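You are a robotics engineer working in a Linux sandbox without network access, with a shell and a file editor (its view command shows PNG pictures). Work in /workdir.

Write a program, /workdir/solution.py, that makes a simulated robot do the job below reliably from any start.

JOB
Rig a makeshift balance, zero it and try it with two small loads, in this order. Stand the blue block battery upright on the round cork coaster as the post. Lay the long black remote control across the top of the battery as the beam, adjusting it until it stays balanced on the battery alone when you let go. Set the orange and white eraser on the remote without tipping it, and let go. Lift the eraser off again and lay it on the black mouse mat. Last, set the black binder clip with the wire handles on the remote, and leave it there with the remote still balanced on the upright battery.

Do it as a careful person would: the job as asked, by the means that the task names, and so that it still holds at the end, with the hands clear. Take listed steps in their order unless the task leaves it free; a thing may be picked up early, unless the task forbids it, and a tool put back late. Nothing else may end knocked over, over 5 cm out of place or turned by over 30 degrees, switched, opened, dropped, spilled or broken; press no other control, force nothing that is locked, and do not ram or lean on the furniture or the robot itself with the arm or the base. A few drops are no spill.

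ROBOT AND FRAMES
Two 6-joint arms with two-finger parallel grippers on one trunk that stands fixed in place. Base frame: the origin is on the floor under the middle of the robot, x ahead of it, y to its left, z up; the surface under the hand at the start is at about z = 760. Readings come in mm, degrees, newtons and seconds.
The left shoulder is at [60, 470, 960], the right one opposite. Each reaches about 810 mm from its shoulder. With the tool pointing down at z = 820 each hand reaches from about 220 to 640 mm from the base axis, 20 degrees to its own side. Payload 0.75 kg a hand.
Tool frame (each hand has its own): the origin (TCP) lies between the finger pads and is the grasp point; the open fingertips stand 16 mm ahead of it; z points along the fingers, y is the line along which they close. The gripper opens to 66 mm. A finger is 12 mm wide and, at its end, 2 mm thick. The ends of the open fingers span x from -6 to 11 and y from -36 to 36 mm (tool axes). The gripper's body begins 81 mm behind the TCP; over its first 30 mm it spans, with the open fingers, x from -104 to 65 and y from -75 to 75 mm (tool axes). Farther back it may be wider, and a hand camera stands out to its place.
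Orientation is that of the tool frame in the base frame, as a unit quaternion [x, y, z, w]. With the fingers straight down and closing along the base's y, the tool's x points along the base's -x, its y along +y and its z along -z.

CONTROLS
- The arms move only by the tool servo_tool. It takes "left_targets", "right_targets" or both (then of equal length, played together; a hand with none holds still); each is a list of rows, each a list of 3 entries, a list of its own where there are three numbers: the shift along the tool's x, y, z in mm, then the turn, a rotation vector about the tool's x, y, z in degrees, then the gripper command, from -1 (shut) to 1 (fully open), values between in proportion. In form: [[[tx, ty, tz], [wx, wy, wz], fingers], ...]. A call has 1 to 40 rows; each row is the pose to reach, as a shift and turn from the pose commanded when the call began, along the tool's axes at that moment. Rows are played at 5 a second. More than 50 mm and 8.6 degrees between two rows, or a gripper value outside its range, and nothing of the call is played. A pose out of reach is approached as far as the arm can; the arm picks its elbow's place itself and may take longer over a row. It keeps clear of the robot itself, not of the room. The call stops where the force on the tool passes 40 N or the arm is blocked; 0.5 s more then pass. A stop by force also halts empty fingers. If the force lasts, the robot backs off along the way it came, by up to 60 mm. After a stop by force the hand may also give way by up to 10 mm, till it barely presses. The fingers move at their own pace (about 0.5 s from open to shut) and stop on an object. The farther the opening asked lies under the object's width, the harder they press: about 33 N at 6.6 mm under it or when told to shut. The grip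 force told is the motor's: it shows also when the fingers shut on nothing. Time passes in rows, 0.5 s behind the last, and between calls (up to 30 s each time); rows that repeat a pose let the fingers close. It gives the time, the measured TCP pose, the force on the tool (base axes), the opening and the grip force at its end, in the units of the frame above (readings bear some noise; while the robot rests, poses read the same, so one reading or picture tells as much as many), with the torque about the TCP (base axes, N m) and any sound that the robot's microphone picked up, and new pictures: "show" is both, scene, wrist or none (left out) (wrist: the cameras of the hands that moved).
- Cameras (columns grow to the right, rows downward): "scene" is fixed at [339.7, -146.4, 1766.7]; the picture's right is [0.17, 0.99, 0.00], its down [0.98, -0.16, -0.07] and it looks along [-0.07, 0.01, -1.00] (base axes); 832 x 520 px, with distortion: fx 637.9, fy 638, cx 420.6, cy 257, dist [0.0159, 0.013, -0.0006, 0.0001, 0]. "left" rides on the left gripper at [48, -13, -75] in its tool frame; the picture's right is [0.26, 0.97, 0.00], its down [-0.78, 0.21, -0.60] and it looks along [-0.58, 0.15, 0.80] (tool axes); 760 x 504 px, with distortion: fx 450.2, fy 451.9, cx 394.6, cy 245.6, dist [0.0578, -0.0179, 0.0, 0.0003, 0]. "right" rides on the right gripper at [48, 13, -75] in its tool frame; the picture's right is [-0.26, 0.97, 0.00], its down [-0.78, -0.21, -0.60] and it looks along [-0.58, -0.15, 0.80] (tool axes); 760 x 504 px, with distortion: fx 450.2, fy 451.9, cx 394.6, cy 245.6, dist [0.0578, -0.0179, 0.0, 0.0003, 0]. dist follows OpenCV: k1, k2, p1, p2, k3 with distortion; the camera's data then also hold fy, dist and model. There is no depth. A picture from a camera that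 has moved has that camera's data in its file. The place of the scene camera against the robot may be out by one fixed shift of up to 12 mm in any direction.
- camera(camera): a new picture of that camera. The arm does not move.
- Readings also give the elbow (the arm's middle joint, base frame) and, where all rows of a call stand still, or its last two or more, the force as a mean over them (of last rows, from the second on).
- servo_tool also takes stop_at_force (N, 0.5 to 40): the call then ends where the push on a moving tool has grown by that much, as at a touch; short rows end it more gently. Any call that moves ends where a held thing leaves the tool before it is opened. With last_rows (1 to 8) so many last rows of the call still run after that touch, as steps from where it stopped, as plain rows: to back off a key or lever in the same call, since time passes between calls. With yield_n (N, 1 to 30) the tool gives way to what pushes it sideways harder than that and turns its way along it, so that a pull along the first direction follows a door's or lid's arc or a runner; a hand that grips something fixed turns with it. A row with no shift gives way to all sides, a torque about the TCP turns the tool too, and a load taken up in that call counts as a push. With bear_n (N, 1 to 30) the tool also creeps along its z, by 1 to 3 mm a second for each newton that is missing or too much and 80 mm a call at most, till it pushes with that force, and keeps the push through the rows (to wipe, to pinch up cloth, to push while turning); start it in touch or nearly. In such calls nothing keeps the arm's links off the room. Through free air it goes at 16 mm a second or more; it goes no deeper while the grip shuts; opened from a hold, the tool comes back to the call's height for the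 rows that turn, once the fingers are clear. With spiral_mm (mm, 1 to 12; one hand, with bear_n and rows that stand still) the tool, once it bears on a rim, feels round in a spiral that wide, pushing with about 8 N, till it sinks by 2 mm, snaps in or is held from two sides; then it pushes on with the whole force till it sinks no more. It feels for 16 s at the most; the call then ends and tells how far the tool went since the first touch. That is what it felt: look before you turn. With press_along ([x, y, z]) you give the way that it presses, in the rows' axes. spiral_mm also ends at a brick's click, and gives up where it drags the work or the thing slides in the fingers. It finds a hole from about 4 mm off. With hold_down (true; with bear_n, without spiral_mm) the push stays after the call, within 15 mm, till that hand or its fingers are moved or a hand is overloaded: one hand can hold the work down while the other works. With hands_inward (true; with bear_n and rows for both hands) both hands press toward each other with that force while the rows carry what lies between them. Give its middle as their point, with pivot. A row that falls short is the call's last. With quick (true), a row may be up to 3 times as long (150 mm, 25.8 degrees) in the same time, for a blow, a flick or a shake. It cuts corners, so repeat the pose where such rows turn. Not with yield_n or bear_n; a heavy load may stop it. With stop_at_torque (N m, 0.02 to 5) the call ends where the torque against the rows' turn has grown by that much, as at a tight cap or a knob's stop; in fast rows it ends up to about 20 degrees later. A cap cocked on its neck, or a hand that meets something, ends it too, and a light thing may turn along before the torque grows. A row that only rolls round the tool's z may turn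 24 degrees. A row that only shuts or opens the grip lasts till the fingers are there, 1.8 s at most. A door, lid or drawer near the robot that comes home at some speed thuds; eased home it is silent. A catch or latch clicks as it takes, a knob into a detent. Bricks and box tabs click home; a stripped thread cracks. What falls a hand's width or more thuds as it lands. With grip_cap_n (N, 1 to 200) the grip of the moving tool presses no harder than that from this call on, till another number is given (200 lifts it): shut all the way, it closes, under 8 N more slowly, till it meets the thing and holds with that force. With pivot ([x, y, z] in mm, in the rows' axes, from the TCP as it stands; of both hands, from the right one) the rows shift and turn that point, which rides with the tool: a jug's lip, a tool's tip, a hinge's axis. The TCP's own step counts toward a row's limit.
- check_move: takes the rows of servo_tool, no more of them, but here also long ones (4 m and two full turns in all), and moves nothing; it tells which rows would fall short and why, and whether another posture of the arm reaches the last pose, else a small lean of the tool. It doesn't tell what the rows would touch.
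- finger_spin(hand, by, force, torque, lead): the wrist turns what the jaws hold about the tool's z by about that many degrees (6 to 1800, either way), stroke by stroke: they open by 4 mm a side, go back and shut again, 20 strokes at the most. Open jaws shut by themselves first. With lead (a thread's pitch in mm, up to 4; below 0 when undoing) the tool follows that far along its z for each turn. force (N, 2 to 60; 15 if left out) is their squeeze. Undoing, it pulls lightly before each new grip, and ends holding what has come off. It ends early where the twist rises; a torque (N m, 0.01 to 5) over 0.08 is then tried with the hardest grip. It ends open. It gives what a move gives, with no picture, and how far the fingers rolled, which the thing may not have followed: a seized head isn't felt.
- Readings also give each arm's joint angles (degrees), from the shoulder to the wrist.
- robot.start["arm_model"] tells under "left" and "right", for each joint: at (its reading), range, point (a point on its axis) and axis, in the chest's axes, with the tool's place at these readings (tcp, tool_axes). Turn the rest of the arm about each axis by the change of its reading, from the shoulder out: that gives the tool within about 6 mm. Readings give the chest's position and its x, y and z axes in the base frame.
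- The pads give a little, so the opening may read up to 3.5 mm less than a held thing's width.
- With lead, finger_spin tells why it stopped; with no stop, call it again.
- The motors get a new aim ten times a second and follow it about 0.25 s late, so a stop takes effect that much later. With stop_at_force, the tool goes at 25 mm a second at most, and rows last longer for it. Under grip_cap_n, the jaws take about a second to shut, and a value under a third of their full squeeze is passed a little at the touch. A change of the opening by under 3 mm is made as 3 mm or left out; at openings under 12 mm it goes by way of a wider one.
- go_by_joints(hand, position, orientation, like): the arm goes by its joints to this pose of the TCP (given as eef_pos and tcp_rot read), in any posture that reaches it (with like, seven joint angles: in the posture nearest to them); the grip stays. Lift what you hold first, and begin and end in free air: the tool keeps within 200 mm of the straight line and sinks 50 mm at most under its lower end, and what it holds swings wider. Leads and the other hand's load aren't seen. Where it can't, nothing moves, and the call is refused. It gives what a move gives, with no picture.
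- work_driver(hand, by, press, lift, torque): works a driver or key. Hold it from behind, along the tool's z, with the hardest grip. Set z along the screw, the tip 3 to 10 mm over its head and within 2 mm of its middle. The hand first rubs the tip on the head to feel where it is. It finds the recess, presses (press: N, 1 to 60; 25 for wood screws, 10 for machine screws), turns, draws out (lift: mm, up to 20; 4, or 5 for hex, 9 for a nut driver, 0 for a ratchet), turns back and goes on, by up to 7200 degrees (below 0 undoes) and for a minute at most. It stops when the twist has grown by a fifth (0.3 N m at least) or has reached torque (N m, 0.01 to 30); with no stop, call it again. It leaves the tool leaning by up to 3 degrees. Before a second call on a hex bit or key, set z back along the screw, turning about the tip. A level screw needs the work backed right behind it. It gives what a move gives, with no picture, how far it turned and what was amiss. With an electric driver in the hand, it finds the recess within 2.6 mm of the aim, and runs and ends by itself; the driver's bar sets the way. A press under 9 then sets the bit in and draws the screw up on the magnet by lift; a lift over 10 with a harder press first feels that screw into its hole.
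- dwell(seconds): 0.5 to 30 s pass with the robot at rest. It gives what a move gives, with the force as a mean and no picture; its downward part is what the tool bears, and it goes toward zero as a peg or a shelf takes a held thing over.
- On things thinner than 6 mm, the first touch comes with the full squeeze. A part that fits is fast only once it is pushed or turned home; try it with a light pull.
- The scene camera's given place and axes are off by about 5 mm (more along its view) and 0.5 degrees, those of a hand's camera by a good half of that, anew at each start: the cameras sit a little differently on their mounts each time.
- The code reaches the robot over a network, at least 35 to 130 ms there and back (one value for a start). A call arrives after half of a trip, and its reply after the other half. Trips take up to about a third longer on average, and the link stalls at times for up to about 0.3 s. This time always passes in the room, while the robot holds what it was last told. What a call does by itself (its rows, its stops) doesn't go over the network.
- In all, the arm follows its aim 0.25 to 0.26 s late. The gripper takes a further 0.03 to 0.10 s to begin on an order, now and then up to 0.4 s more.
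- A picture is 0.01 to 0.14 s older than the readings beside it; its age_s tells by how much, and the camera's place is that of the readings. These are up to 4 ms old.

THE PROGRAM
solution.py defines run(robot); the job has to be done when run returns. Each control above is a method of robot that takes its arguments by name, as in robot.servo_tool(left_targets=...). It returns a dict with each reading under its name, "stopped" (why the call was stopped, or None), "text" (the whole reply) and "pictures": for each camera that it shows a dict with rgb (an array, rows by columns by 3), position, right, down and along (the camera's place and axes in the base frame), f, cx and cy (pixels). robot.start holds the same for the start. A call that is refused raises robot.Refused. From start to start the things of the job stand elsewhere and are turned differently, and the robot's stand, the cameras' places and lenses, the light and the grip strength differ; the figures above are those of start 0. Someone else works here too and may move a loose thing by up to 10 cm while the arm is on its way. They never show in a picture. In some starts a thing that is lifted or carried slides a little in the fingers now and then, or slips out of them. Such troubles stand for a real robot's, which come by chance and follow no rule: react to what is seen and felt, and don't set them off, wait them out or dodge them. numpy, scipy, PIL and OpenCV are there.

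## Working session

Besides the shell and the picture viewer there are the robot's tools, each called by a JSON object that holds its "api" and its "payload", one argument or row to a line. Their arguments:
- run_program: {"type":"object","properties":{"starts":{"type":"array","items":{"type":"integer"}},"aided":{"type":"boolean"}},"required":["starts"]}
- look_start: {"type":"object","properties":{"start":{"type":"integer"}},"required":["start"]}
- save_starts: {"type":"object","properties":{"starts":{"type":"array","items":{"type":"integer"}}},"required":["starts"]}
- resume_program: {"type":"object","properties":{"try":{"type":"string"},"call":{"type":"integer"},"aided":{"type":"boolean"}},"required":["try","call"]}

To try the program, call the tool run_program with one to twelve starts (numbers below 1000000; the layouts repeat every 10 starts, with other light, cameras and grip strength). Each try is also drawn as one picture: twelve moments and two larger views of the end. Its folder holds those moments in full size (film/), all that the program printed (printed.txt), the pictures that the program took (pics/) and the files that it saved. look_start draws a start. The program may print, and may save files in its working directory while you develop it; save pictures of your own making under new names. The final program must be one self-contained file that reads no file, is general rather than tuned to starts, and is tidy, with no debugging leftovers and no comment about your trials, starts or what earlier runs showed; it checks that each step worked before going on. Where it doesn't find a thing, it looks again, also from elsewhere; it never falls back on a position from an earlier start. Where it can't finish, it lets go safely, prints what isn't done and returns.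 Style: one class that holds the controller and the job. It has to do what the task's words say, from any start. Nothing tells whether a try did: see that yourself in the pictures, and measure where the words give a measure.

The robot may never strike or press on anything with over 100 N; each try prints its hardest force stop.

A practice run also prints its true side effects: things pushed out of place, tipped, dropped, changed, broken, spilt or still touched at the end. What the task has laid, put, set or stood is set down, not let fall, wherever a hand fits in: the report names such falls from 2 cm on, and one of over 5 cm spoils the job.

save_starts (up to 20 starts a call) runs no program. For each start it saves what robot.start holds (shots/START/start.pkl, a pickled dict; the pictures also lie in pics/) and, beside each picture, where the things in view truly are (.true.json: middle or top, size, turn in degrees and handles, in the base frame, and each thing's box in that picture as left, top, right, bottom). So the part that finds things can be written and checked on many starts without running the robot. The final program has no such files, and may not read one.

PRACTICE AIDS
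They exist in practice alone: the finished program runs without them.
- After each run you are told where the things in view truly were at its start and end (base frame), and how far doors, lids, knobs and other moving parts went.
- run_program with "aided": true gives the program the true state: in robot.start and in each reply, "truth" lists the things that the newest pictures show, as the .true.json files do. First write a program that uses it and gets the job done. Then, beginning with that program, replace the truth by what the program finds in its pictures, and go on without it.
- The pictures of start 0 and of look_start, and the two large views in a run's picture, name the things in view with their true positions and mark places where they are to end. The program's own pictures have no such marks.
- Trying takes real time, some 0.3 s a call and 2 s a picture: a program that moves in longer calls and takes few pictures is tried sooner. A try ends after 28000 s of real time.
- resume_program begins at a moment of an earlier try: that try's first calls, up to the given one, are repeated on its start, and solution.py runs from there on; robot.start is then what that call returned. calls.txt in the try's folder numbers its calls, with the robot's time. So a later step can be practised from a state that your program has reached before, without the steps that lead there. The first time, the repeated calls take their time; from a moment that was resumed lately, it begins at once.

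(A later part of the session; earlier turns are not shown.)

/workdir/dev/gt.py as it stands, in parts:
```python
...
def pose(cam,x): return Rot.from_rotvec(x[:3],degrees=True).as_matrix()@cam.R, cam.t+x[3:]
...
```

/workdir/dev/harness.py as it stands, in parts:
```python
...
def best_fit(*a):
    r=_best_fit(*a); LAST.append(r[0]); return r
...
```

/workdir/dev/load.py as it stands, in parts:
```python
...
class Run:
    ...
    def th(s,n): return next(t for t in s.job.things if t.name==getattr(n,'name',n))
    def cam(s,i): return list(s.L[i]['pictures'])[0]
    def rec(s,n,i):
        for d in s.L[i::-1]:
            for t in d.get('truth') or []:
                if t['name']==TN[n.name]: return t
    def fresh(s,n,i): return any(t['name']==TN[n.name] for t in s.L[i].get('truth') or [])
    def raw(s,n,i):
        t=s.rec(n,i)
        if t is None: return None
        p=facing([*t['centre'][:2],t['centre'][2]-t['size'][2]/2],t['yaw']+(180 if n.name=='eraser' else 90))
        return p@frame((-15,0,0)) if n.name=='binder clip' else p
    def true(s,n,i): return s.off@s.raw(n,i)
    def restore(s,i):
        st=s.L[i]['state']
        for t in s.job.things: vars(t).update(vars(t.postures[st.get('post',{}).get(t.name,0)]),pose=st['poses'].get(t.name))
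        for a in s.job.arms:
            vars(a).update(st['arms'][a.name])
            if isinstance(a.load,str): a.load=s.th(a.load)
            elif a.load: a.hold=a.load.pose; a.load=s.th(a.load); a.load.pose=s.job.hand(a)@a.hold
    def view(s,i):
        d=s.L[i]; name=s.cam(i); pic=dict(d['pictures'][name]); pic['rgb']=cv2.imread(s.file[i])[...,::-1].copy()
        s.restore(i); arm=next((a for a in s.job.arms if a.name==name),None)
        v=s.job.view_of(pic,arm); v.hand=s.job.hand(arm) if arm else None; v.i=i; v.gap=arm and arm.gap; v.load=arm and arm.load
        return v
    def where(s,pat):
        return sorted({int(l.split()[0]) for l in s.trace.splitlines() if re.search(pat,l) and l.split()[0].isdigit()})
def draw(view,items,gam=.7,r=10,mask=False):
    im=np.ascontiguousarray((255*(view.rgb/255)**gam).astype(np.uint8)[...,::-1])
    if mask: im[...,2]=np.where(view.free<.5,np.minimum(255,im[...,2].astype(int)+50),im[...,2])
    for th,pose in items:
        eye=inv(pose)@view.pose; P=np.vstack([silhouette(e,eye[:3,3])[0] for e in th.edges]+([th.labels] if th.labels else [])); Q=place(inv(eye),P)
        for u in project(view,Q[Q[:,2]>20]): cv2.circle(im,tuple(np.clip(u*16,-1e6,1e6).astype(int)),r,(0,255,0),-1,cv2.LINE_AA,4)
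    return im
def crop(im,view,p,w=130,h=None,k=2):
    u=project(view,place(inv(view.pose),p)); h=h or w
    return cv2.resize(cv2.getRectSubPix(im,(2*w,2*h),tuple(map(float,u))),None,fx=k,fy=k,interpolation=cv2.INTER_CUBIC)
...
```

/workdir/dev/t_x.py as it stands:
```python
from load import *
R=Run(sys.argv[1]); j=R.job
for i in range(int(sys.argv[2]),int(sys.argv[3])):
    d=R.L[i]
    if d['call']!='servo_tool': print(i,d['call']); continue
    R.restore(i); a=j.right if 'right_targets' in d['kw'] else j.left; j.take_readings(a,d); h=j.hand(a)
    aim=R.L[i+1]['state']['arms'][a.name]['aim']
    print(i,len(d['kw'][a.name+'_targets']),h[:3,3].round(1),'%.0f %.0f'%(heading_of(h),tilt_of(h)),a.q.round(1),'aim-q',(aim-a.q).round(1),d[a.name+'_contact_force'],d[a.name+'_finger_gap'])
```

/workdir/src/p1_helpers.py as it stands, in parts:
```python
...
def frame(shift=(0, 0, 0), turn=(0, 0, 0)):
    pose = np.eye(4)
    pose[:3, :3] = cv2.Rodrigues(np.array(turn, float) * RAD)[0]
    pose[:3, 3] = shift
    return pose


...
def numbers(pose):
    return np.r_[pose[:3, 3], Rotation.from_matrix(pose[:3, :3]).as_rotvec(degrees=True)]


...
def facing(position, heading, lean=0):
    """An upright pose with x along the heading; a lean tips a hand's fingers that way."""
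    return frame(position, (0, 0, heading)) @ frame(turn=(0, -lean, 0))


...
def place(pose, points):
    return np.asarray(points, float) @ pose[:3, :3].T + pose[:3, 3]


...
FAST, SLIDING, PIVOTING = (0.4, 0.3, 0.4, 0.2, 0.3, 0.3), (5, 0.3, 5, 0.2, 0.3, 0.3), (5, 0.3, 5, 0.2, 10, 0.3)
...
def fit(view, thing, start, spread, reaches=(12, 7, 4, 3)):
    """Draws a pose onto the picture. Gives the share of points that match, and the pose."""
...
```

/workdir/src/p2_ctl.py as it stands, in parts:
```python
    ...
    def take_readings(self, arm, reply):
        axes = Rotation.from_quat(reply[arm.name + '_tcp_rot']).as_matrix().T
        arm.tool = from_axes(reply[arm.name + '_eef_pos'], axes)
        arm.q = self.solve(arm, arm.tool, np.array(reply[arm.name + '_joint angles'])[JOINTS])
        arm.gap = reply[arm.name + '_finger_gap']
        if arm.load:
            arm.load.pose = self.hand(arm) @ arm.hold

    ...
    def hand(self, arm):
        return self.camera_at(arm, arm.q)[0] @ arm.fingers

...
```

```bash
cd /workdir && grep -vE "tight|  measure|  load" runs/020_start118/trace.txt | cut -c1-185 | sed -n 10,115p
```

```text
 50   119 plan battery lean 21 heading 1>41 strain 0 0
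 86   177 touch 13 steps [ 0.4  0.5  4.0] > [ 1.0  0.4  0.1]
 93   190   spot right battery 0.95/0.54/0.52 at [478.6  -5.2 769.3] 41 tilt 0.1 | true-est [ 0.3  0.4 -0.4] yaw 0 tilt 0
 93   190 PROGRESS 2
 95   199 plan remote control lean 24 heading -78>-49 strain 5 0
101   216   spot left remote control 0.98 at [ 326.8  175.8  760.5] -79 tilt 0.0 | true-est [-0.7 -0.1 -0.0] yaw 0 tilt 0
101   216 plan remote control lean 24 heading -79>-49 strain 0 0
EVENT 119 260s STOP stopped in row 24 (left hand): the held thing left the tool; the commanded pose is now the measured one
EVENT 119 260s TEXT heard: click, click, click
119   260 clear hands
EVENT 119 260s SLID remote control [-32.0 -33.0 -58.0] tilt 0>20 yaw -169.0>-148.0 at [392.0, 52.0, 778.0]
EVENT 119 260s MOVED eraser [-10.0  -8.0   0.0] tilt 0>0 yaw -90.0>-76.0 at [370.0, -8.0, 769.0]
EVENT 120 266s SLID remote control [122.0  71.0 -58.0] tilt 20>20 yaw -148.0>-148.0 at [392.0, 52.0, 778.0]
EVENT 121 269s SLID remote control [ 25.0   1.0  54.0] tilt 19>20 yaw -148.0>-148.0 at [392.0, 52.0, 778.0]
EVENT 122 271s SLID remote control [ 3.0 -2.0  8.0] tilt 20>20 yaw -148.0>-148.0 at [392.0, 52.0, 778.0]
EVENT 126 274s SLID remote control [ 3.0  3.0  3.0] tilt 20>20 yaw -148.0>-148.0 at [392.0, 52.0, 778.0]
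EVENT 131 278s SLID remote control [ 2.0  0.0  4.0] tilt 20>20 yaw -148.0>-148.0 at [392.0, 52.0, 778.0]
EVENT 135 281s SLID remote control [ 4.0  1.0  5.0] tilt 19>20 yaw -148.0>-148.0 at [392.0, 52.0, 778.0]
141   286 touch 19 steps [ 0.3  2.2  9.3] > [-3.2 -3.5 -3.8]
152   318   spot right battery 0.97/0.52/0.49 at [478.5  -5.5 769.0] 41 tilt 0.1 | true-est [ 0.5  0.6 -0.0] yaw 0 tilt 0
152   318 PROGRESS 2
154   328 plan remote control lean 24 heading -79>-49 strain 0 0
160   345   spot left remote control 0.24/0.50 None
162   353   spot left remote control 0.44/0.44 None
166   367   spot left remote control 0.33/0.65 at [ 393.2   56.4  772.0] -58 tilt 20.1 | true-est [-1.1 -3.5 -1.4] yaw 1 tilt 20
166   367 plan remote control lean 24 heading -58>-49 strain 225 0
199   427 touch 11 steps [ 0.5 -0.0  4.2] > [ 0.0 -0.1  0.5]
208   448   spot right remote control 0.62 at [478.7  -2.9 816.9] -49 tilt 0.0 | true-est [-0.8 -0.8  0.5] yaw -0 tilt 0
208   448 PROGRESS 3
210   454   spot right eraser 0.88/0.53 at [368.2  -4.8 763.8] 105 tilt 0.0 | true-est [ 0.4 -0.5 -0.8] yaw -1 tilt 0
210   454 plan eraser lean 21 heading 105>41 strain 1 0
210   454 plan eraser lean 21 heading 105>41 strain 1 0
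239   507 touch 11 steps [ 0.3 -0.1  3.5] > [ 0.1  0.4  1.9]
245   518   spot right remote control 0.58 at [478.8  -3.1 817.0] -48 tilt 0.0 | true-est [-1.1 -0.7  0.5] yaw -0 tilt 0
247   522   spot right eraser 1.00/0.57 at [477.3  -4.8 834.8] 40 tilt 0.5 | true-est [ 1.5  1.4 -0.8] yaw 0 tilt 0
247   522 PROGRESS 4
249   527   spot right eraser 1.00/0.57 at [477.1  -4.8 834.7] 40 tilt 0.5 | true-est [ 1.7  1.3 -0.7] yaw 0 tilt 0
249   527 plan eraser lean 21 heading 40>-0 strain 0 0
249   527 plan eraser lean 21 heading 40>-0 strain 0 0
285   587 touch 12 steps [ 1.2  0.9  3.5] > [ 2.1  0.9 -1.1]
291   601   spot right remote control 0.63 at [479.0  -3.1 816.8] -48 tilt 0.1 | true-est [-1.2 -0.8  0.7] yaw -0 tilt 0
293   607   spot right eraser 0.88/0.40 at [ 473.9 -132.1  762.4] 1 tilt 0.0 | true-est [-0.6 -0.6  0.6] yaw -2 tilt 0
293   607 PROGRESS 5
296   614   spot right binder clip 0.84 at [ 381.0 -120.5  763.2] 91 tilt 0.0 | true-est [-0.7  1.8 -0.7] yaw -0 tilt 0
296   614 plan binder clip lean 24 heading 91>42 strain 39 3
296   614 plan binder clip lean 24 heading 91>42 strain 39 3
EVENT 310 648s INJECT ('binder clip', 0.55, 0, 0, 0)
EVENT 311 650s SLID binder clip [-35.0   1.0 -80.0] tilt 0>6 yaw 0.0>-27.0 at [441.0, -48.0, 774.0]
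312   656 clear hands
317   672   spot right remote control 0.63 at [479.2  -2.9 816.9] -49 tilt 0.1 | true-est [-1.2 -1.1  0.6] yaw -0 tilt 0
319   678   spot right eraser 0.88/0.42 at [ 473.9 -132.5  762.4] 1 tilt 0.0 | true-est [-0.6 -0.3  0.6] yaw -1 tilt 0
319   678 PROGRESS 5
322   684   spot right binder clip 0.69 at [435.0 -56.5 763.1] 62 tilt 0.1 | true-est [-1.7  1.3  2.4] yaw 1 tilt 6
322   684 plan binder clip lean 27 heading 62>41 strain 0 0
322   684 plan binder clip lean 27 heading 62>41 strain 0 0
EVENT 335 709s refit binder clip [-4.8 -0.5  3.1  0.3 -0.7 -0.3]
EVENT 337 718s SLID binder clip [-0.0  1.0 -0.0] tilt 6>2 yaw -27.0>-50.0 at [492.0, 5.0, 860.0]
EVENT 348 728s MOVED remote control [ 1.0  0.0  0.0] tilt 1>6 yaw -139.0>-139.0 at [479.0, -8.0, 826.0]
EVENT 357 735s MOVED remote control [-0.0  1.0  0.0] tilt 6>2 yaw -139.0>-139.0 at [479.0, -7.0, 826.0]
365   741 touch 25 steps [-0.3  0.3  4.3] > [ 3.2  0.1  1.2]
387   762 touch 16 steps [ 0.6  0.1  4.5] > [ 2.9  0.5  1.2]
EVENT 388 762s refit binder clip [ 9.6 -0.0 -4.4 -0.1 -0.2  0.1]
EVENT 391 767s SLID binder clip [-1.0 -0.0 -0.0] tilt -2>6 yaw -50.0>-49.0 at [484.0, -3.0, 854.0]
411   788 touch 14 steps [ 0.7 -0.5  3.5] > [ 0.2  0.1 -1.1]
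EVENT 413 791s MOVED binder clip [-38.0 -29.0 -49.0] tilt 6>97 yaw -49.0>-58.0 at [445.0, -32.0, 794.0]
417   799   spot right remote control 0.70 at [479.6  -2.2 817.0] -48 tilt 0.0 | true-est [-1.1 -0.5  0.5] yaw -1 tilt 0
419   806   spot right eraser 0.88/0.42 at [ 473.5 -132.1  762.3] 1 tilt 0.0 | true-est [-0.3 -0.6  0.7] yaw -2 tilt 0
421   811   spot right binder clip 0.41/0.61 at [ 386.3   57.6  800.5] 118 tilt 51.7 | true-est [-87.5  -5.3  57.4] yaw -85 tilt 97
423   820   spot right binder clip 0.50 at [ 402.2   85.1  760.0] 93 tilt 0.0 | true-est [-122.2  -23.2   25.5] yaw -60 tilt 97
425   824   spot right binder clip 0.56 at [ 402.5   85.6  760.0] 89 tilt 0.0 | true-est [-120.9  -31.2   25.5] yaw -56 tilt 97
425   824 PROGRESS 5
427   827   spot right binder clip 0.60 at [ 402.0   85.0  760.0] 89 tilt 0.0 | true-est [-120.3  -31.6   25.5] yaw -56 tilt 97
427   827 plan binder clip lean 24 heading 89>42 strain 4729 8
431   842   spot left remote control 0.77 at [479.5  -3.0 816.9] -48 tilt 0.0 | true-est [-1.6  0.2  0.6] yaw -1 tilt 0
431   842 plan remote control lean 24 heading -48>-79 strain 0 0
460   894 touch 12 steps [ 1.0  0.9  3.2] > [ 0.9  0.2 -0.5]
468   917   spot right binder clip 0.55 at [ 402.0   85.0  759.9] 89 tilt 0.0 | true-est [-119.4  -31.4   25.5] yaw -57 tilt 97
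468   917 plan binder clip lean 45 heading 89>-0 strain 12 1
472   928 clear hands
479   951   spot right battery 0.90/0.53/0.60 at [479.4  -4.2 768.7] 41 tilt 0.1 | true-est [-0.3  0.9  0.3] yaw 0 tilt 0
479   951 PROGRESS 2
481   960 plan remote control lean 24 heading -79>-49 strain 0 0
487   977   spot left remote control 0.97 at [ 327.2  176.1  760.7] -79 tilt 0.0 | true-est [-0.4 -0.6 -0.2] yaw 0 tilt 0
487   977 plan remote control lean 24 heading -79>-49 strain 0 0
519  1033 touch 12 steps [ 0.6  0.5  4.7] > [-0.6 -0.2  0.8]
528  1054   spot right remote control 0.64 at [479.0  -2.2 816.8] -48 tilt 0.0 | true-est [-1.3 -0.7  0.7] yaw -0 tilt 0
528  1054 PROGRESS 3
530  1060   spot right eraser 0.89/0.41 at [ 473.7 -132.4  762.2] 1 tilt 0.1 | true-est [-0.4 -0.4  0.8] yaw -1 tilt 0
530  1060 plan eraser lean 21 heading 1>42 strain 0 2
530  1060 plan eraser lean 21 heading 1>42 strain 0 2
565  1116 touch 15 steps [-0.1 -0.1  3.8] > [ 0.8 -0.2 -1.2]
571  1127   spot right remote control 0.55 at [479.2  -1.9 817.1] -48 tilt 0.1 | true-est [-1.3 -1.1  0.3] yaw -0 tilt 0
573  1132   spot right eraser 1.00/0.57 at [478.8  -3.2 834.5] 41 tilt 0.3 | true-est [ 0.8  1.3 -0.5] yaw -1 tilt 0
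573  1132 PROGRESS 4
575  1136   spot right eraser 1.00/0.57 at [478.4  -3.2 834.4] 41 tilt 0.3 | true-est [ 1.1  1.1 -0.4] yaw -1 tilt 0
575  1136 plan eraser lean 21 heading 41>-0 strain 2 0
575  1136 plan eraser lean 21 heading 41>-0 strain 2 0
603  1182 touch 13 steps [ 1.7  2.6  4.3] > [ 0.1  1.1 -2.1]
609  1195   spot right remote control 0.65 at [479.2  -1.9 816.8] -48 tilt 0.1 | true-est [-1.3 -1.1  0.7] yaw -0 tilt 0
611  1200   spot right eraser 0.89/0.41 at [ 470.7 -132.6  762.3] 1 tilt 0.0 | true-est [-0.4 -0.2  0.7] yaw -1 tilt 0
611  1200 PROGRESS 5
614  1209   spot right binder clip 0.56 at [ 402.0   85.4  760.0] 89 tilt 0.0 | true-est [-119.8  -31.2   25.5] yaw -57 tilt 97
614  1209 plan binder clip lean 24 heading 89>42 strain 4669 8
618  1224   spot left remote control 0.75 at [479.7  -2.4 817.0] -48 tilt 0.0 | true-est [-2.0 -1.2  0.5] yaw -0 tilt 0
618  1224 plan remote control lean 24 heading -48>-79 strain 0 0
EVENT 638 1270s SLID remote control [-1.0 -0.0 -4.0] tilt 0>1 yaw -139.0>-169.0 at [330.0, 171.0, 787.0]
```

View /workdir/runs/020_start118/film.png

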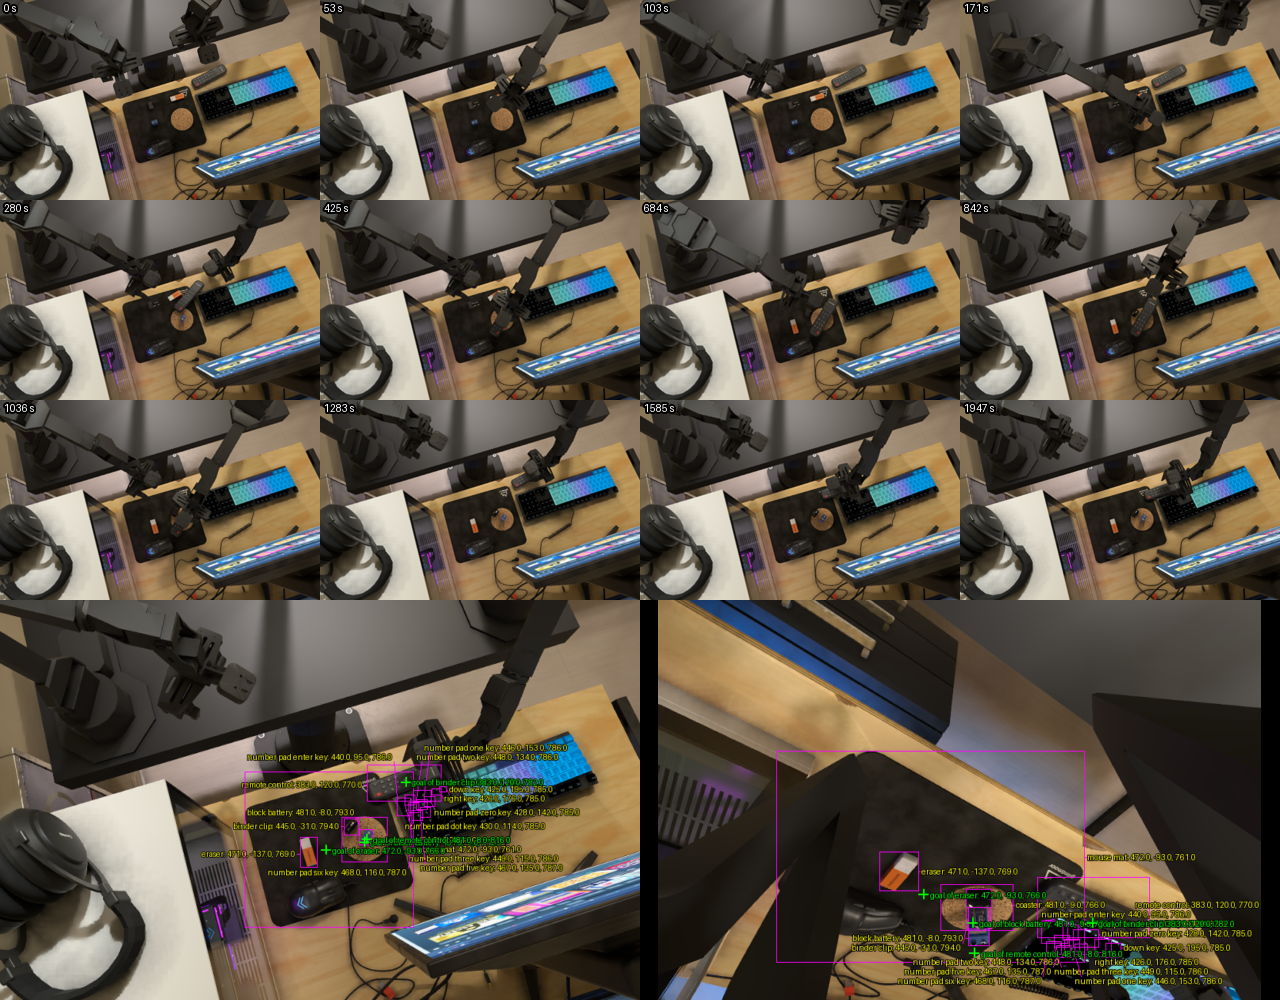

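```bash
cd /workdir && awk '($1=="EVENT"?$2:$1)>=618 && ($1=="EVENT"?$2:$1)<=800' runs/020_start118/trace.txt | grep -vE "tight" | cut -c1-175 | head -60; cd dev; python3 t_x.py 020_start118 117 122 | cut -c1-200;  awk '($1=="EVENT"?$2:$1)>=322 && ($1=="EVENT"?$2:$1)<=414' ../runs/020_start118/trace.txt | grep -E "clip|tight" | cut -c1-175
```

```text
618  1224   spot left remote control 0.75 at [479.7  -2.4 817.0] -48 tilt 0.0 | true-est [-2.0 -1.2  0.5] yaw -0 tilt 0
618  1224 plan remote control lean 24 heading -48>-79 strain 0 0
621  1232   measure left remote control 0.74 at [478.7  -3.1 816.9] -48 tilt 0.0 | true-est [-1.7  0.0  0.6] yaw -0 tilt 0
631  1248   measure left remote control 0.74 at [478.6  -3.1 817.6] -48 tilt 0.1 | true-est [-1.7  0.2 -0.1] yaw -0 tilt 0
634  1254   load remote control gap 45.60 loose 0.80 at [477.3  -1.5 822.8] -48 tilt 0.9 | true-est [-0.4  0.7 -1.3] yaw -0 tilt 1
EVENT 638 1270s SLID remote control [-1.0 -0.0 -4.0] tilt 0>1 yaw -139.0>-169.0 at [330.0, 171.0, 787.0]
639  1270   load remote control gap 45.30 loose 0.76 at [ 326.8  173.8  782.7] -79 tilt 0.8 | true-est [-0.5  0.9 -4.2] yaw 0 tilt 1
658  1291 touch 14 steps [ 2.0  1.3  3.9] > [ 3.7  1.4  2.5]
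659  1291   load remote control gap 45.30 loose 0.83 at [ 328.0  172.2  763.9] -79 tilt 0.5 | true-est [-1.1  0.8 -3.4] yaw 0 tilt 0
666  1314   spot right binder clip 0.58 at [ 401.9   85.5  760.0] 89 tilt 0.0 | true-est [-120.1  -30.6   25.5] yaw -57 tilt 97
666  1314 plan binder clip lean 45 heading 89>-0 strain 31 1
670  1325   measure right binder clip 0.18 None
670  1325 clear hands
677  1347   spot right battery 0.93/0.71/0.50 at [479.4  -3.6 769.0] 41 tilt 0.1 | true-est [ 0.7  0.5 -0.0] yaw -0 tilt 0
677  1347 PROGRESS 2
679  1356 plan remote control lean 24 heading -79>-49 strain 0 0
682  1365   measure left battery 0.83 at [478.0  -2.5 768.8] 42 tilt 0.1 | true-est [ 1.0 -1.2  0.2] yaw -0 tilt 0
685  1373   spot left remote control 0.95 at [ 329.0  172.4  760.6] -79 tilt 0.0 | true-est [-1.1 -0.3 -0.1] yaw -0 tilt 0
685  1373 plan remote control lean 24 heading -79>-48 strain 0 0
688  1382   measure left remote control 0.85 at [ 328.2  171.8  760.7] -79 tilt 0.0 | true-est [-1.5  0.7 -0.2] yaw 0 tilt 0
693  1390   measure left remote control 0.82 at [ 328.3  171.9  761.2] -79 tilt 0.1 | true-est [-1.5  0.5 -0.7] yaw 0 tilt 0
696  1395   load remote control gap 45.60 loose 0.75 at [ 326.2  173.3  774.3] -79 tilt 0.7 | true-est [-1.0  0.5 -0.8] yaw 0 tilt 1
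EVENT 700 1412s STOP stopped in row 19 (left hand): the held thing left the tool; the commanded pose is now the measured one
EVENT 700 1412s TEXT heard: click
700  1412 clear hands
EVENT 700 1412s SLID remote control [-46.0 -18.0 -53.0] tilt 0>17 yaw -169.0>-169.0 at [366.0, 111.0, 776.0]
EVENT 701 1416s SLID remote control [ 73.0  38.0 -38.0] tilt 16>17 yaw -169.0>-169.0 at [366.0, 111.0, 776.0]
EVENT 702 1420s SLID remote control [ 24.0   2.0  52.0] tilt 16>17 yaw -169.0>-169.0 at [366.0, 111.0, 776.0]
EVENT 703 1422s SLID remote control [ 5.0 -1.0  9.0] tilt 16>17 yaw -169.0>-170.0 at [366.0, 110.0, 776.0]
EVENT 710 1427s SLID remote control [ 1.0 -1.0  2.0] tilt 16>21 yaw -170.0>-170.0 at [365.0, 109.0, 777.0]
EVENT 712 1428s SLID remote control [ 1.0  1.0  2.0] tilt 20>26 yaw -170.0>-170.0 at [365.0, 108.0, 779.0]
EVENT 713 1429s SLID remote control [ 3.0  4.0  1.0] tilt 25>1 yaw -170.0>-178.0 at [368.0, 109.0, 771.0]
EVENT 716 1432s SLID remote control [ 3.0  1.0  3.0] tilt 0>1 yaw -178.0>-178.0 at [368.0, 109.0, 771.0]
EVENT 720 1435s SLID remote control [ 3.0  1.0  3.0] tilt 0>1 yaw -178.0>-178.0 at [368.0, 109.0, 771.0]
725  1439 touch 22 steps [  2.0   1.7  11.7] > [-3.0 -3.0 -5.3]
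EVENT 726 1440s STOP stopped in row 1 (left hand): the force on the tool passed its limit at 40 N (the readings are from after the 
726  1440 clear hands
EVENT 726 1440s MOVED remote control [ 6.0 -1.0  0.0] tilt 1>1 yaw -178.0>-179.0 at [374.0, 108.0, 771.0]
735  1468   spot right battery 0.91/0.52/0.50 at [479.5  -3.8 768.8] 41 tilt 0.0 | true-est [ 0.7  0.7  0.2] yaw 0 tilt 0
735  1468 PROGRESS 2
737  1477 plan remote control lean 24 heading -78>-49 strain 0 0
740  1486   measure left battery 0.81 at [478.0  -2.5 768.7] 42 tilt 0.0 | true-est [ 1.0 -1.2  0.3] yaw -0 tilt 0
743  1494   spot left remote control 0.66 at [ 377.4  108.9  760.9] -88 tilt 0.1 | true-est [-2.9 -2.4  1.6] yaw -1 tilt 1
745  1498   spot left remote control 0.65 at [ 376.2  110.4  761.2] -88 tilt 0.0 | true-est [-1.3 -1.2  1.3] yaw -0 tilt 1
745  1498 plan remote control lean 24 heading -88>-48 strain 1125 0
748  1508   measure left remote control 0.52 at [ 374.7  109.3  761.6] -89 tilt 0.1 | true-est [-2.4  0.3  0.9] yaw -0 tilt 1
EVENT 750 1513s TEXT heard: click
772  1554 clear hands
773  1557 clear hands
779  1574   spot left remote control 0.66 at [ 376.3  110.3  761.1] -88 tilt 0.0 | true-est [-1.4 -1.4  1.4] yaw -0 tilt 1
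779  1574 plan remote control lean 15 heading -88>-79 strain 1125 0
782  1582   measure left remote control 0.50 at [ 374.7  108.9  761.5] -89 tilt 0.1 | true-est [-2.8  0.3  1.0] yaw 0 tilt 1
EVENT 784 1587s TEXT heard: click
117 5 [346.00 -94.10 876.40] 41 35 [ 55.20  11.60 116.20 -22.90  20.90  35.50] aim-q [-0.10 -0.00 -0.20  0.80  0.20 -0.60] [1.1, -1.4, -0.4] 66.0
118 14 [ 325.70  176.80  841.10] -79 24 [ 40.10  10.10 122.80  30.40  30.70 -62.80] aim-q [ 0.10 -0.40 -0.00 -0.70  0.10  0.70] [2.2, -1.5, -2.4] 45.3
119 40 [ 421.40   65.50  841.60] -60 24 [ 46.00  30.30  89.00  10.50  37.00 -20.80] aim-q [ 0.00  0.00  0.00  0.00  0.00  0.00] [2.1, -3.0, 0.3] 15.6
120 28 [ 327.40  174.80  844.00] -79 24 [ 40.00   9.80 122.80  31.50  30.40 -63.70] aim-q [ 0.10 -0.00 -0.10 -0.90  0.10  0.90] [3.4, -2.9, -0.4] 0.0
121 14 [ 325.90  174.70  785.60] -79 24 [ 40.50  18.60 124.80  42.50  21.20 -75.70] aim-q [-0.30  0.00 -0.20 -0.00  0.50 -0.40] [-1.3, 0.9, -2.4] 0.0
322   684   spot right binder clip 0.69 at [435.0 -56.5 763.1] 62 tilt 0.1 | true-est [-1.7  1.3  2.4] yaw 1 tilt 6
322   684 plan binder clip lean 27 heading 62>41 strain 0 0
322   684 plan binder clip lean 27 heading 62>41 strain 0 0
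326   694   measure right binder clip 0.56 at [432.9 -58.6 763.1] 64 tilt 0.1 | true-est [ 1.2  0.4  2.4] yaw -1 tilt 6
332   703   measure right binder clip 0.40 at [433.2 -58.3 764.0] 63 tilt 0.1 | true-est [ 0.8  0.5  1.5] yaw 1 tilt 6
335   709   load binder clip gap 31.50 loose 0.81 at [431.2 -63.4 783.4] 64 tilt 0.7 | true-est [ 5.3  0.5 -1.0] yaw -1 tilt 6
335   709      tight 0.57
EVENT 335 709s refit binder clip [-4.8 -0.5  3.1  0.3 -0.7 -0.3]
EVENT 337 718s SLID binder clip [-0.0  1.0 -0.0] tilt 6>2 yaw -27.0>-50.0 at [492.0, 5.0, 860.0]
338   718   load binder clip gap 31.50 loose 0.81 at [475.7  -5.9 855.1] 41 tilt 4.3 | true-est [ 6.4  2.0 -3.2] yaw -1 tilt 2
338   718      tight 0.77
366   741   load binder clip gap 31.50 loose 0.67 at [476.1  -5.8 835.5] 41 tilt 4.2 | true-est [ 6.1  2.1 -3.6] yaw -1 tilt 5
366   741      tight 0.65
368   744   load binder clip gap 31.50 loose 0.75 at [472.8  -7.8 848.1] 41 tilt 4.6 | true-est [ 6.3  2.0 -3.2] yaw -1 tilt 5
368   744      tight 0.73
388   762   load binder clip gap 31.50 loose 0.70 at [ 482.3    0.9  830.5] 42 tilt 4.2 | true-est [-4.1  1.6  0.7] yaw -1 tilt 5
388   762      tight 0.48
EVENT 388 762s refit binder clip [ 9.6 -0.0 -4.4 -0.1 -0.2  0.1]
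390   765   load binder clip gap 31.50 loose 0.71 at [474.2  -8.5 846.5] 41 tilt 4.7 | true-est [-3.7  1.7  0.7] yaw -0 tilt 6
390   765      tight 0.63
EVENT 391 767s SLID binder clip [-1.0 -0.0 -0.0] tilt -2>6 yaw -50.0>-49.0 at [484.0, -3.0, 854.0]
412   788   load binder clip gap 31.50 loose 0.70 at [474.5  -7.3 833.4] 42 tilt 5.2 | true-est [-4.1  1.8  0.7] yaw -0 tilt 6
412   788      tight 0.61
EVENT 413 791s MOVED binder clip [-38.0 -29.0 -49.0] tilt 6>97 yaw -49.0>-58.0 at [445.0, -32.0, 794.0]
```

```bash
cd /workdir/dev && cat > t_hold.py <<'E'
from load import *
for run in sys.argv[1:]:
    R=Run(run); j=R.job; last=None
    for i in range(R.cal+1,len(R.L)):
        d=R.L[i]
        if d['call']!='servo_tool': continue
        st=d['state']['arms']
        for name in st:
            if st[name]['load'] and name+'_targets' in d['kw']:
                R.restore(i); a=getattr(j,name); th=a.load
                if th.name!='remote control' or not R.fresh(th,i): continue
                j.take_readings(a,d); e=(inv(th.pose)@R.true(th,i))[:3,3]; n=len(d['kw'][name+'_targets'])
                if n>3: print(run[-3:],i,'%.0fs'%d['clock'],n,'gap',a.gap,'grip',d[name+'_grip_force'],e.round(1),R.rec(th,i)['tilt'],th.pose[:3,3].round(),(d['stopped'] or '')[:20])
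E
python3 t_hold.py 020_start118 | sed 's/\.00//g' | awk '$2<121 || ($2>170 && $2<186) || ($2>632 && $2<642)|| ($2>693 && $2<702)' | cut -c1-150
```

```text
118 114 243s 10 gap 45.3 grip 19.5 [-0.40  1 -0.90] 1 [ 324  178  775] 
118 118 254s 14 gap 45.3 grip 18.7 [-0.70  1.10 -1] 0 [ 326  177  836] 
118 119 260s 40 gap 15.6 grip 0.2 [ -6.20 -32.10 -66.50] 20 [ 421   66  836] stopped in row 24 (l
118 120 266s 28 gap 0.0 grip 15.5 [128.90  38.50 -70.20] 20 [ 327  175  838] 
118 179 398s 10 gap 45.6 grip 16.2 [-0.80 -1.90 -0.20] 20 [ 391   60  777] 
118 183 408s 14 gap 45.6 grip 15.4 [-1 -2.20 -0.70] 20 [ 390   61  832] 
118 184 414s 23 gap 45.6 grip 15.9 [-0.50  0.60 -1.10] 1 [478  -5 839] 
118 633 1254s 10 gap 45.6 grip 15.6 [-0.40  0.70 -0.30] 1 [477  -1 823] 
118 635 1257s 8 gap 45.3 grip 19.0 [-0.40  0.40 -4] 1 [ 476    1  834] 
118 636 1266s 40 gap 45.3 grip 19.2 [-0.90  0.60 -3.60] 1 [ 325  173  841] 
118 638 1270s 14 gap 45.3 grip 18.6 [-0.50  0.90 -4.20] 1 [ 327  174  783] 
118 640 1273s 8 gap 45.3 grip 19.2 [-1  0.70 -4] 1 [ 328  173  770] 
118 641 1275s 5 gap 45.3 grip 18.9 [-0.30  0.90 -3.80] 1 [ 327  174  770] 
118 695 1395s 10 gap 45.6 grip 15.2 [-1  0.50 -0.80] 1 [ 326  173  774] 
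118 699 1407s 14 gap 45.3 grip 18.6 [-0.90  0.50 -0.40] 1 [ 325  174  833] 
118 700 1412s 40 gap 10.2 grip 0.0 [-21 -18 -67.80] 17 [ 390  102  835] stopped in row 19 (l
118 701 1416s 19 gap 0.0 grip 18.0 [ 61  20.30 -72.80] 17 [ 331  172  839] 
```

```bash
cd /workdir/dev && grep -hE "spot right binder" ../runs/01[69]_*/trace.txt ../runs/020_start11[147]/trace.txt | awk '{printf "%s(z%s) ", $7,$0~/ 83[0-9]\.[0-9]\]/?"hi":"lo"}'; echo; cat > t_piv.py <<'E'
from load import *
R=Run('020_start118'); j=R.job; arm=j.right
v=R.view(335); hold0=arm.hold; ims=[]
for i in (335,338,366,388,390):
    v=R.view(i); load=j.clip; arm.hold=hold0; p0=j.hand(arm)@hold0; tips=frame(inv(hold0)[:3,3]); T=R.true(load,i)
    o='%d fast %.2f err %s'%(i,fit(v,load,p0,FAST)[0],(inv(p0)@T)[:3,3].round(1))
    for name,spread,X,Z,P in (('piv',(1.5,.3,1.5,.2,10,.3),[0],[0],[0,-8,8]),('slide',SLIDING,(0,-4,4),(0,-3),[0]),('both',PIVOTING,(0,-4,4),(0,-3),[0,-8,8])):
        m,p=best_fit(v,load,[p0@tips@frame((x,0,z),(0,pi,0))@inv(tips) for x,z,pi in product(X,Z,P)],spread)
        o+=' | %s %.2f %s'%(name,m,numbers(inv(p0)@p)[[0,2,4]].round(1))
    print(o,R.rec(load,i)['tilt']); ims.append(crop(draw(v,[(load,p0)]),v,place(p0,(10,0,5)),w=150,k=1))
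cv2.imwrite('/tmp/a.png',np.hstack(ims))
E
python3 t_piv.py | sed 's/0 / /g'
```

```text
0.79(zlo) 0.81(zhi) 0.92(zlo) 0.84(zhi) 0.92(zlo) 0.85(zhi) 0.81(zlo) 0.75(zhi) 
335 fast 0.57 err [ 0.6 -0.0  2.20] | piv 0.81 [-3.0  2.2 -4.80] | slide 0.74 [-4.8  3.1 -0.70] | both 0.81 [-3.0  2.3 -4.80] 6
338 fast 0.45 err [ 1.7  1.5  0.00] | piv 0.81 [-2.9  2.2 -4.70] | slide 0.77 [-4.4  2.9 -1.40] | both 0.81 [-3.0  2.2 -4.70] 2
366 fast 0.69 err [ 1.4  1.6 -0.40] | piv 0.68 [-5.0  4.1  1.50] | slide 0.64 [-5.0  4.2  1.40] | both 0.68 [ 4.7 -1.2 -1.50] 5
388 fast 0.65 err [ 0.8  1.0 -0.50] | piv 0.68 [-5.2  4.3  2.10] | slide 0.63 [-5.1  4.3  1.80] | both 0.68 [ 7.9 -2.8 -1.70] 5
39 fast 0.74 err [ 1.1  1.2 -0.50] | piv 0.69 [-5.0  4.2  2.10] | slide 0.69 [-4.9  4.2  1.80] | both 0.69 [-5.1  4.3  2.10] 6
```

View /tmp/a.png

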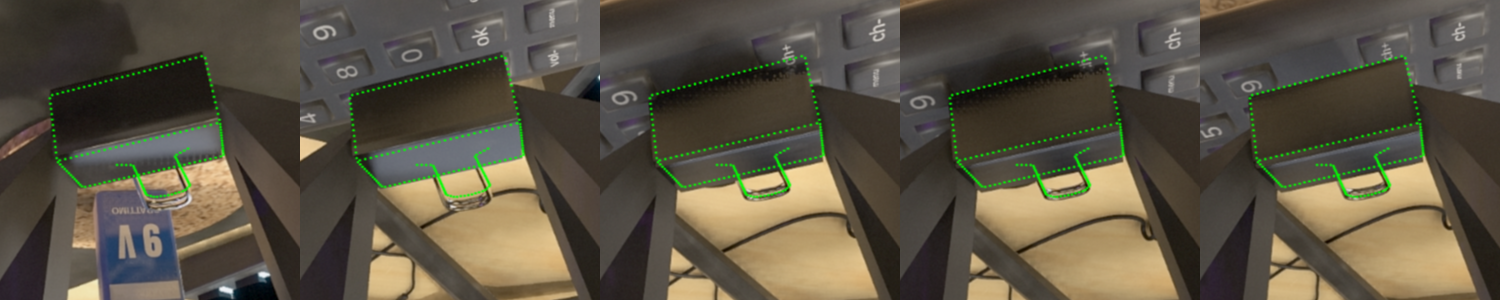

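```bash
cd /workdir/dev && grep -E "SLID|refit" ../runs/01[2-6]_*/trace.txt ../runs/020_start11[17]/trace.txt | cut -c9-150 | head -20; cat > t_y.py <<'E'
from load import *
R=Run(sys.argv[1]); j=R.job; last=None
for i in range(int(sys.argv[2]),int(sys.argv[3])):
    d=R.L[i]; R.restore(i); o=''
    b=R.raw(j.battery,i); ax=facing((0,0,0),41)[:3,:3]
    for th in (j.remote,getattr(j,sys.argv[4])):
        t=R.rec(th,i); o+=' %s %s tilt %s z %s'%(th.name[:4],((R.raw(th,i)-b)[:3,3]@ax).round(1)[:2],t['tilt'],t['foot_top_z'])
    if o!=last: print(i,d['call'],d.get('right_finger_gap'),o)
    last=o
E
python3 t_y.py 020_start118 396 418 clip; echo; python3 t_y.py 016_start118 240 275 clip
```

```text
014_start5/trace.txt:EVENT 63 142s SLID battery [-0.0  5.0 -1.0] tilt 0>1 yaw -90.0>-49.0 at [481.0, -10.0, 809.0]
014_start5/trace.txt:EVENT 149 306s refit eraser [ 3.8 -0.6 -2.8 -0.2 -1.3 -0.7]
014_start5/trace.txt:EVENT 151 318s SLID eraser [-2.0 -3.0 -1.0] tilt 0>0 yaw -90.0>-136.0 at [485.0, -6.0, 859.0]
014_start5/trace.txt:EVENT 191 377s refit eraser [ 3.6 -0.4 -1.5 -0.0 -0.4 -0.1]
014_start5/trace.txt:EVENT 234 462s SLID binder clip [-2.0 -4.0 -3.0] tilt 0>6 yaw 0.0>-47.0 at [495.0, -2.0, 860.0]
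014_start7/trace.txt:EVENT 110 237s SLID remote control [-2.0  4.0 -0.0] tilt 0>0 yaw 5.0>42.0 at [482.0, -9.0, 839.0]
014_start7/trace.txt:EVENT 207 395s refit eraser [ 3.1 -0.6 -1.9 -0.1 -0.2 -0.8]
014_start7/trace.txt:EVENT 250 478s SLID binder clip [-2.0  2.0 -2.0] tilt 0>6 yaw 0.0>-48.0 at [494.0, -3.0, 855.0]
014_start9/trace.txt:EVENT 70 151s SLID battery [ 3.0  3.0 -1.0] tilt 0>1 yaw -90.0>-52.0 at [482.0, -60.0, 811.0]
014_start9/trace.txt:EVENT 117 248s SLID remote control [-4.0  5.0 -0.0] tilt 0>0 yaw -10.0>41.0 at [484.0, -55.0, 840.0]
014_start9/trace.txt:EVENT 162 314s refit eraser [ 2.4 -0.5 -2.0 -0.1 -0.9 -0.1]
014_start9/trace.txt:EVENT 166 329s SLID eraser [-4.0  1.0 -1.0] tilt 0>1 yaw -90.0>-138.0 at [485.0, -58.0, 847.0]
014_start9/trace.txt:EVENT 205 383s refit eraser [ 2.8 -0.5 -2.1 -0.1 -0.8 -0.7]
014_start9/trace.txt:EVENT 251 469s SLID binder clip [-3.0  2.0 -2.0] tilt 0>6 yaw 0.0>-49.0 at [495.0, -52.0, 855.0]
015_start101/trace.txt:EVENT 160 341s refit eraser [-2.8  0.4  1.4 -0.0 -8.0  0.9]
015_start101/trace.txt:EVENT 160 341s SLID eraser [ 0.0  0.0 -0.0] tilt 0>1 yaw -90.0>-90.0 at [329.0, 0.0, 780.0]
015_start101/trace.txt:EVENT 162 354s SLID eraser [-1.0  1.0  1.0] tilt -7>7 yaw -90.0>-143.0 at [433.0, -4.0, 860.0]
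015_start101/trace.txt:EVENT 164 356s refit eraser [-4.9 -0.1 -0.5  0.2  1.8 -0.5]
015_start101/trace.txt:EVENT 173 366s SLID eraser [ 0.0 -1.0  1.0] tilt 7>12 yaw -143.0>-143.0 at [438.0, -1.0, 839.0]
015_start101/trace.txt:EVENT 179 371s refit eraser [-1.2 -0.0  2.5 -0.2  7.2  0.3]
396 servo_tool 31.5  remo [-0.10  1.40] tilt 0 z [817.0, 834.0] bind [-10.20   2.50] tilt 6 z [836.0, 858.0]
397 servo_tool 31.5  remo [-0.10  1.40] tilt 0 z [817.0, 834.0] bind [-9.50  1.80] tilt 6 z [837.0, 859.0]
398 servo_tool 31.5  remo [-0.10  1.40] tilt 0 z [817.0, 834.0] bind [-9.50  1.80] tilt 6 z [836.0, 859.0]
400 servo_tool 31.5  remo [-0.10  1.40] tilt 0 z [817.0, 834.0] bind [-8.80  2.60] tilt 6 z [836.0, 859.0]
401 servo_tool 31.5  remo [-0.10  1.40] tilt 0 z [817.0, 834.0] bind [-8.80  2.60] tilt 6 z [836.0, 858.0]
402 servo_tool 31.5  remo [-0.10  1.40] tilt 0 z [817.0, 834.0] bind [-9.60  3.20] tilt 6 z [834.0, 856.0]
404 servo_tool 31.5  remo [-0.10  1.40] tilt 0 z [817.0, 834.0] bind [-9.60  3.20] tilt 6 z [833.0, 856.0]
405 servo_tool 31.5  remo [-0.10  1.40] tilt 3 z [816.0, 836.0] bind [-10.20   2.50] tilt 6 z [831.0, 854.0]
406 servo_tool 31.5  remo [ 0.60  2.20] tilt 5 z [814.0, 837.0] bind [-10.20   2.50] tilt 6 z [830.0, 853.0]
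408 servo_tool 31.5  remo [ 0.60  2.20] tilt 5 z [814.0, 837.0] bind [-9.50  1.80] tilt 6 z [830.0, 853.0]
409 servo_tool 31.5  remo [ 0.60  2.20] tilt 5 z [814.0, 837.0] bind [-10.20   2.50] tilt 6 z [830.0, 853.0]
411 servo_tool 31.5  remo [ 0.60  2.20] tilt 2 z [816.0, 836.0] bind [-10.20   2.50] tilt 6 z [831.0, 854.0]
413 servo_tool 44.4  remo [ 0.60  2.20] tilt 0 z [817.0, 834.0] bind [-57.70   7.90] tilt 97 z [767.0, 821.0]

240 camera None  remo [ 0.70  0.80] tilt 0 z [817.0, 834.0] bind [-152.90  -23.40] tilt 0 z [779.0, 795.0]
241 servo_tool 31.5  remo [ 0.70  0.80] tilt 0 z [817.0, 834.0] bind [-152.20  -22.70] tilt 0 z [853.0, 870.0]
242 servo_tool 31.5  remo [ 0.70  0.80] tilt 0 z [817.0, 834.0] bind [-1.60  1.60] tilt 4 z [848.0, 869.0]
244 servo_tool 31.5  remo [ 0.70  0.80] tilt 0 z [817.0, 834.0] bind [-0.80 -0.40] tilt 4 z [840.0, 860.0]
245 servo_tool 31.5  remo [ 0.70  0.80] tilt 0 z [817.0, 834.0] bind [-1.50  0.20] tilt 4 z [833.0, 854.0]
246 servo_tool 31.5  remo [ 0.70  0.80] tilt 0 z [817.0, 834.0] bind [-0.20  1.70] tilt 4 z [833.0, 854.0]
247 servo_tool 31.5  remo [ 0.70  0.80] tilt 0 z [817.0, 834.0] bind [-0.90  1.00] tilt 4 z [833.0, 853.0]
248 servo_tool 31.5  remo [ 0.70  0.80] tilt 0 z [817.0, 834.0] bind [-0.10  0.30] tilt 4 z [834.0, 855.0]
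249 servo_tool 31.5  remo [ 0.70  0.80] tilt 0 z [817.0, 834.0] bind [-0.90  1.00] tilt 4 z [834.0, 855.0]
251 servo_tool 31.5  remo [ 0.70  0.80] tilt 0 z [817.0, 834.0] bind [-0.10  0.30] tilt 4 z [834.0, 855.0]
252 servo_tool 31.5  remo [ 0.70  0.80] tilt 0 z [817.0, 834.0] bind [ 0.50  1.10] tilt 4 z [834.0, 854.0]
253 servo_tool 31.5  remo [ 0.70  0.80] tilt 0 z [817.0, 834.0] bind [ 0.50  1.10] tilt 4 z [833.0, 854.0]
254 servo_tool 31.5  remo [ 0.70  0.80] tilt 0 z [817.0, 834.0] bind [-0.10  0.30] tilt 4 z [833.0, 853.0]
256 servo_tool 31.5  remo [ 0.70  0.80] tilt 0 z [817.0, 834.0] bind [-0.10  0.30] tilt 4 z [832.0, 853.0]
257 servo_tool 31.5  remo [ 0.70  0.80] tilt 0 z [817.0, 834.0] bind [-0.10  0.30] tilt 4 z [832.0, 852.0]
258 servo_tool 31.5  remo [ 0.70  0.80] tilt 1 z [817.0, 835.0] bind [-0.90  1.00] tilt 4 z [830.0, 851.0]
261 servo_tool 31.5  remo [ 0.70  0.80] tilt 0 z [817.0, 835.0] bind [-0.10  0.30] tilt 4 z [830.0, 851.0]
265 servo_tool 44.4  remo [ 0.70  0.80] tilt 0 z [817.0, 834.0] bind [-0.80 -0.40] tilt 4 z [831.0, 851.0]
```

```bash
cd /workdir/dev && cat > t_piv.py <<'E'
from load import *
LV=(('sink',(.4,.3,5,.2,.3,.3),[0],(0,-4),[0]),('piv',(.4,.3,5,.2,10,.3),[0],(0,-4),[0,-8,8]),('free',PIVOTING,(0,-4,4),(0,-4),[0,-8,8]))
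def go(R,i,hold0=None):
    j=R.job; v=R.view(i); arm=v.arm; load=arm.load
    hold0=arm.hold if hold0 is None else hold0; p0=j.hand(arm)@hold0; tips=frame(inv(hold0)[:3,3]); T=R.true(load,i)
    o='%s %d %s fast %.2f err %s'%(R.name[-3:],i,load.name[:4],fit(v,load,p0,FAST)[0],(inv(p0)@T)[:3,3][[0,2]].round(1))
    for name,spread,X,Z,P in LV:
        m,p=best_fit(v,load,[p0@tips@frame((x,0,z),(0,pi,0))@inv(tips) for x,z,pi in product(X,Z,P)],spread)
        o+=' | %s %.2f %s'%(name,m,numbers(inv(p0)@p)[[0,2,4]].round(1))
    print(o)
if sys.argv[1]=='x':
    R=Run('020_start118'); R.view(335); h=R.job.right.hold
    for i in (335,338,366,388): go(R,i,h)
    for i in (634,639,659): go(R,i)
else:
  for run in sys.argv[1:]:
    R=Run(run)
    for i in R.where('  load'):
        k=max(x for x in R.idx if x<=i and R.L[x]['state']['arms'][R.cam(x)]['load']); go(R,k)
E
python3 t_piv.py x | sed 's/\(\.[0-9]\)0/\1/g'; (python3 t_piv.py 016_start11{1,2,3} > /tmp/p1.txt &); python3 t_piv.py 016_start11{4,7,8} > /tmp/p2.txt; sleep 8; cat /tmp/p1.txt /tmp/p2.txt | python3 -c "
import sys,re,collections,numpy as np
D=collections.defaultdict(list)
for l in sys.stdin:
    D[l.split()[2]].append([float(x) for x in re.findall(r'(?:fast|sink|piv|free) (\S+)',l)])
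for k,v in D.items():
    v=np.array(v); print(k,len(v),'fast min %.2f med %.2f'%(v[:,0].min(),np.median(v[:,0])),'max gain',(v[:,1:]-v[:,:1]).max(0).round(2))
"
```

```text
118 335 bind fast 0.57 err [ 0.6  2.2] | sink 0.57 [-2.1  1.5 -1.2] | piv 0.66 [ 0.2  0.5 -6.1] | free 0.81 [-3.0  2.3 -4.8]
118 338 bind fast 0.45 err [ 1.7  0.0] | sink 0.62 [-1.0 -0.3 -1.2] | piv 0.81 [-2.6  2.0 -4.8] | free 0.81 [-3.0  2.2 -4.7]
118 366 bind fast 0.69 err [ 1.4 -0.4] | sink 0.68 [-0.1  1.4  0.3] | piv 0.67 [-0.2  1.4  0.4] | free 0.68 [ 4.7 -1.2 -1.5]
118 388 bind fast 0.65 err [ 0.8 -0.5] | sink 0.65 [ 0.2  1.3  0.6] | piv 0.67 [-0.0  1.4  0.9] | free 0.68 [ 7.9 -2.8 -1.7]
118 634 remo fast 0.8 err [-0.4 -1.3] | sink 0.8 [ 0.1  0.4 -0.1] | piv 0.8 [ 0.1  0.4 -0.1] | free 0.8 [ 0.0  0.4 -0.1]
118 639 remo fast 0.73 err [-0.5 -4.2] | sink 0.75 [-0.3 -2.5 -0.3] | piv 0.75 [-0.3 -2.5 -0.4] | free 0.77 [-0.4 -2.4 -0.4]
118 659 remo fast 0.84 err [-1.2 -3.4] | sink 0.84 [-0.3 -2.5  0.2] | piv 0.83 [-0.3 -2.5  0.3] | free 0.84 [-0.4 -2.5  0.3]Traceback (most recent call last):
Traceback (most recent call last):
  File "/workdir/dev/t_piv.py", line 19, in <module>
    k=max(x for x in R.idx if x<=i and R.L[x]['state']['arms'][R.cam(x)]['load']); go(R,k)
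  File "/workdir/dev/t_piv.py", line 19, in <genexpr>
    k=max(x for x in R.idx if x<=i and R.L[x]['state']['arms'][R.cam(x)]['load']); go(R,k)
                                       ~~~~~~~~~~~~~~~~~~~~~~~^^^^^^^^^^
KeyError: 'scene'
  File "/workdir/dev/t_piv.py", line 19, in <module>
    k=max(x for x in R.idx if x<=i and R.L[x]['state']['arms'][R.cam(x)]['load']); go(R,k)
  File "/workdir/dev/t_piv.py", line 19, in <genexpr>
    k=max(x for x in R.idx if x<=i and R.L[x]['state']['arms'][R.cam(x)]['load']); go(R,k)
                                       ~~~~~~~~~~~~~~~~~~~~~~~^^^^^^^^^^
KeyError: 'scene'
```

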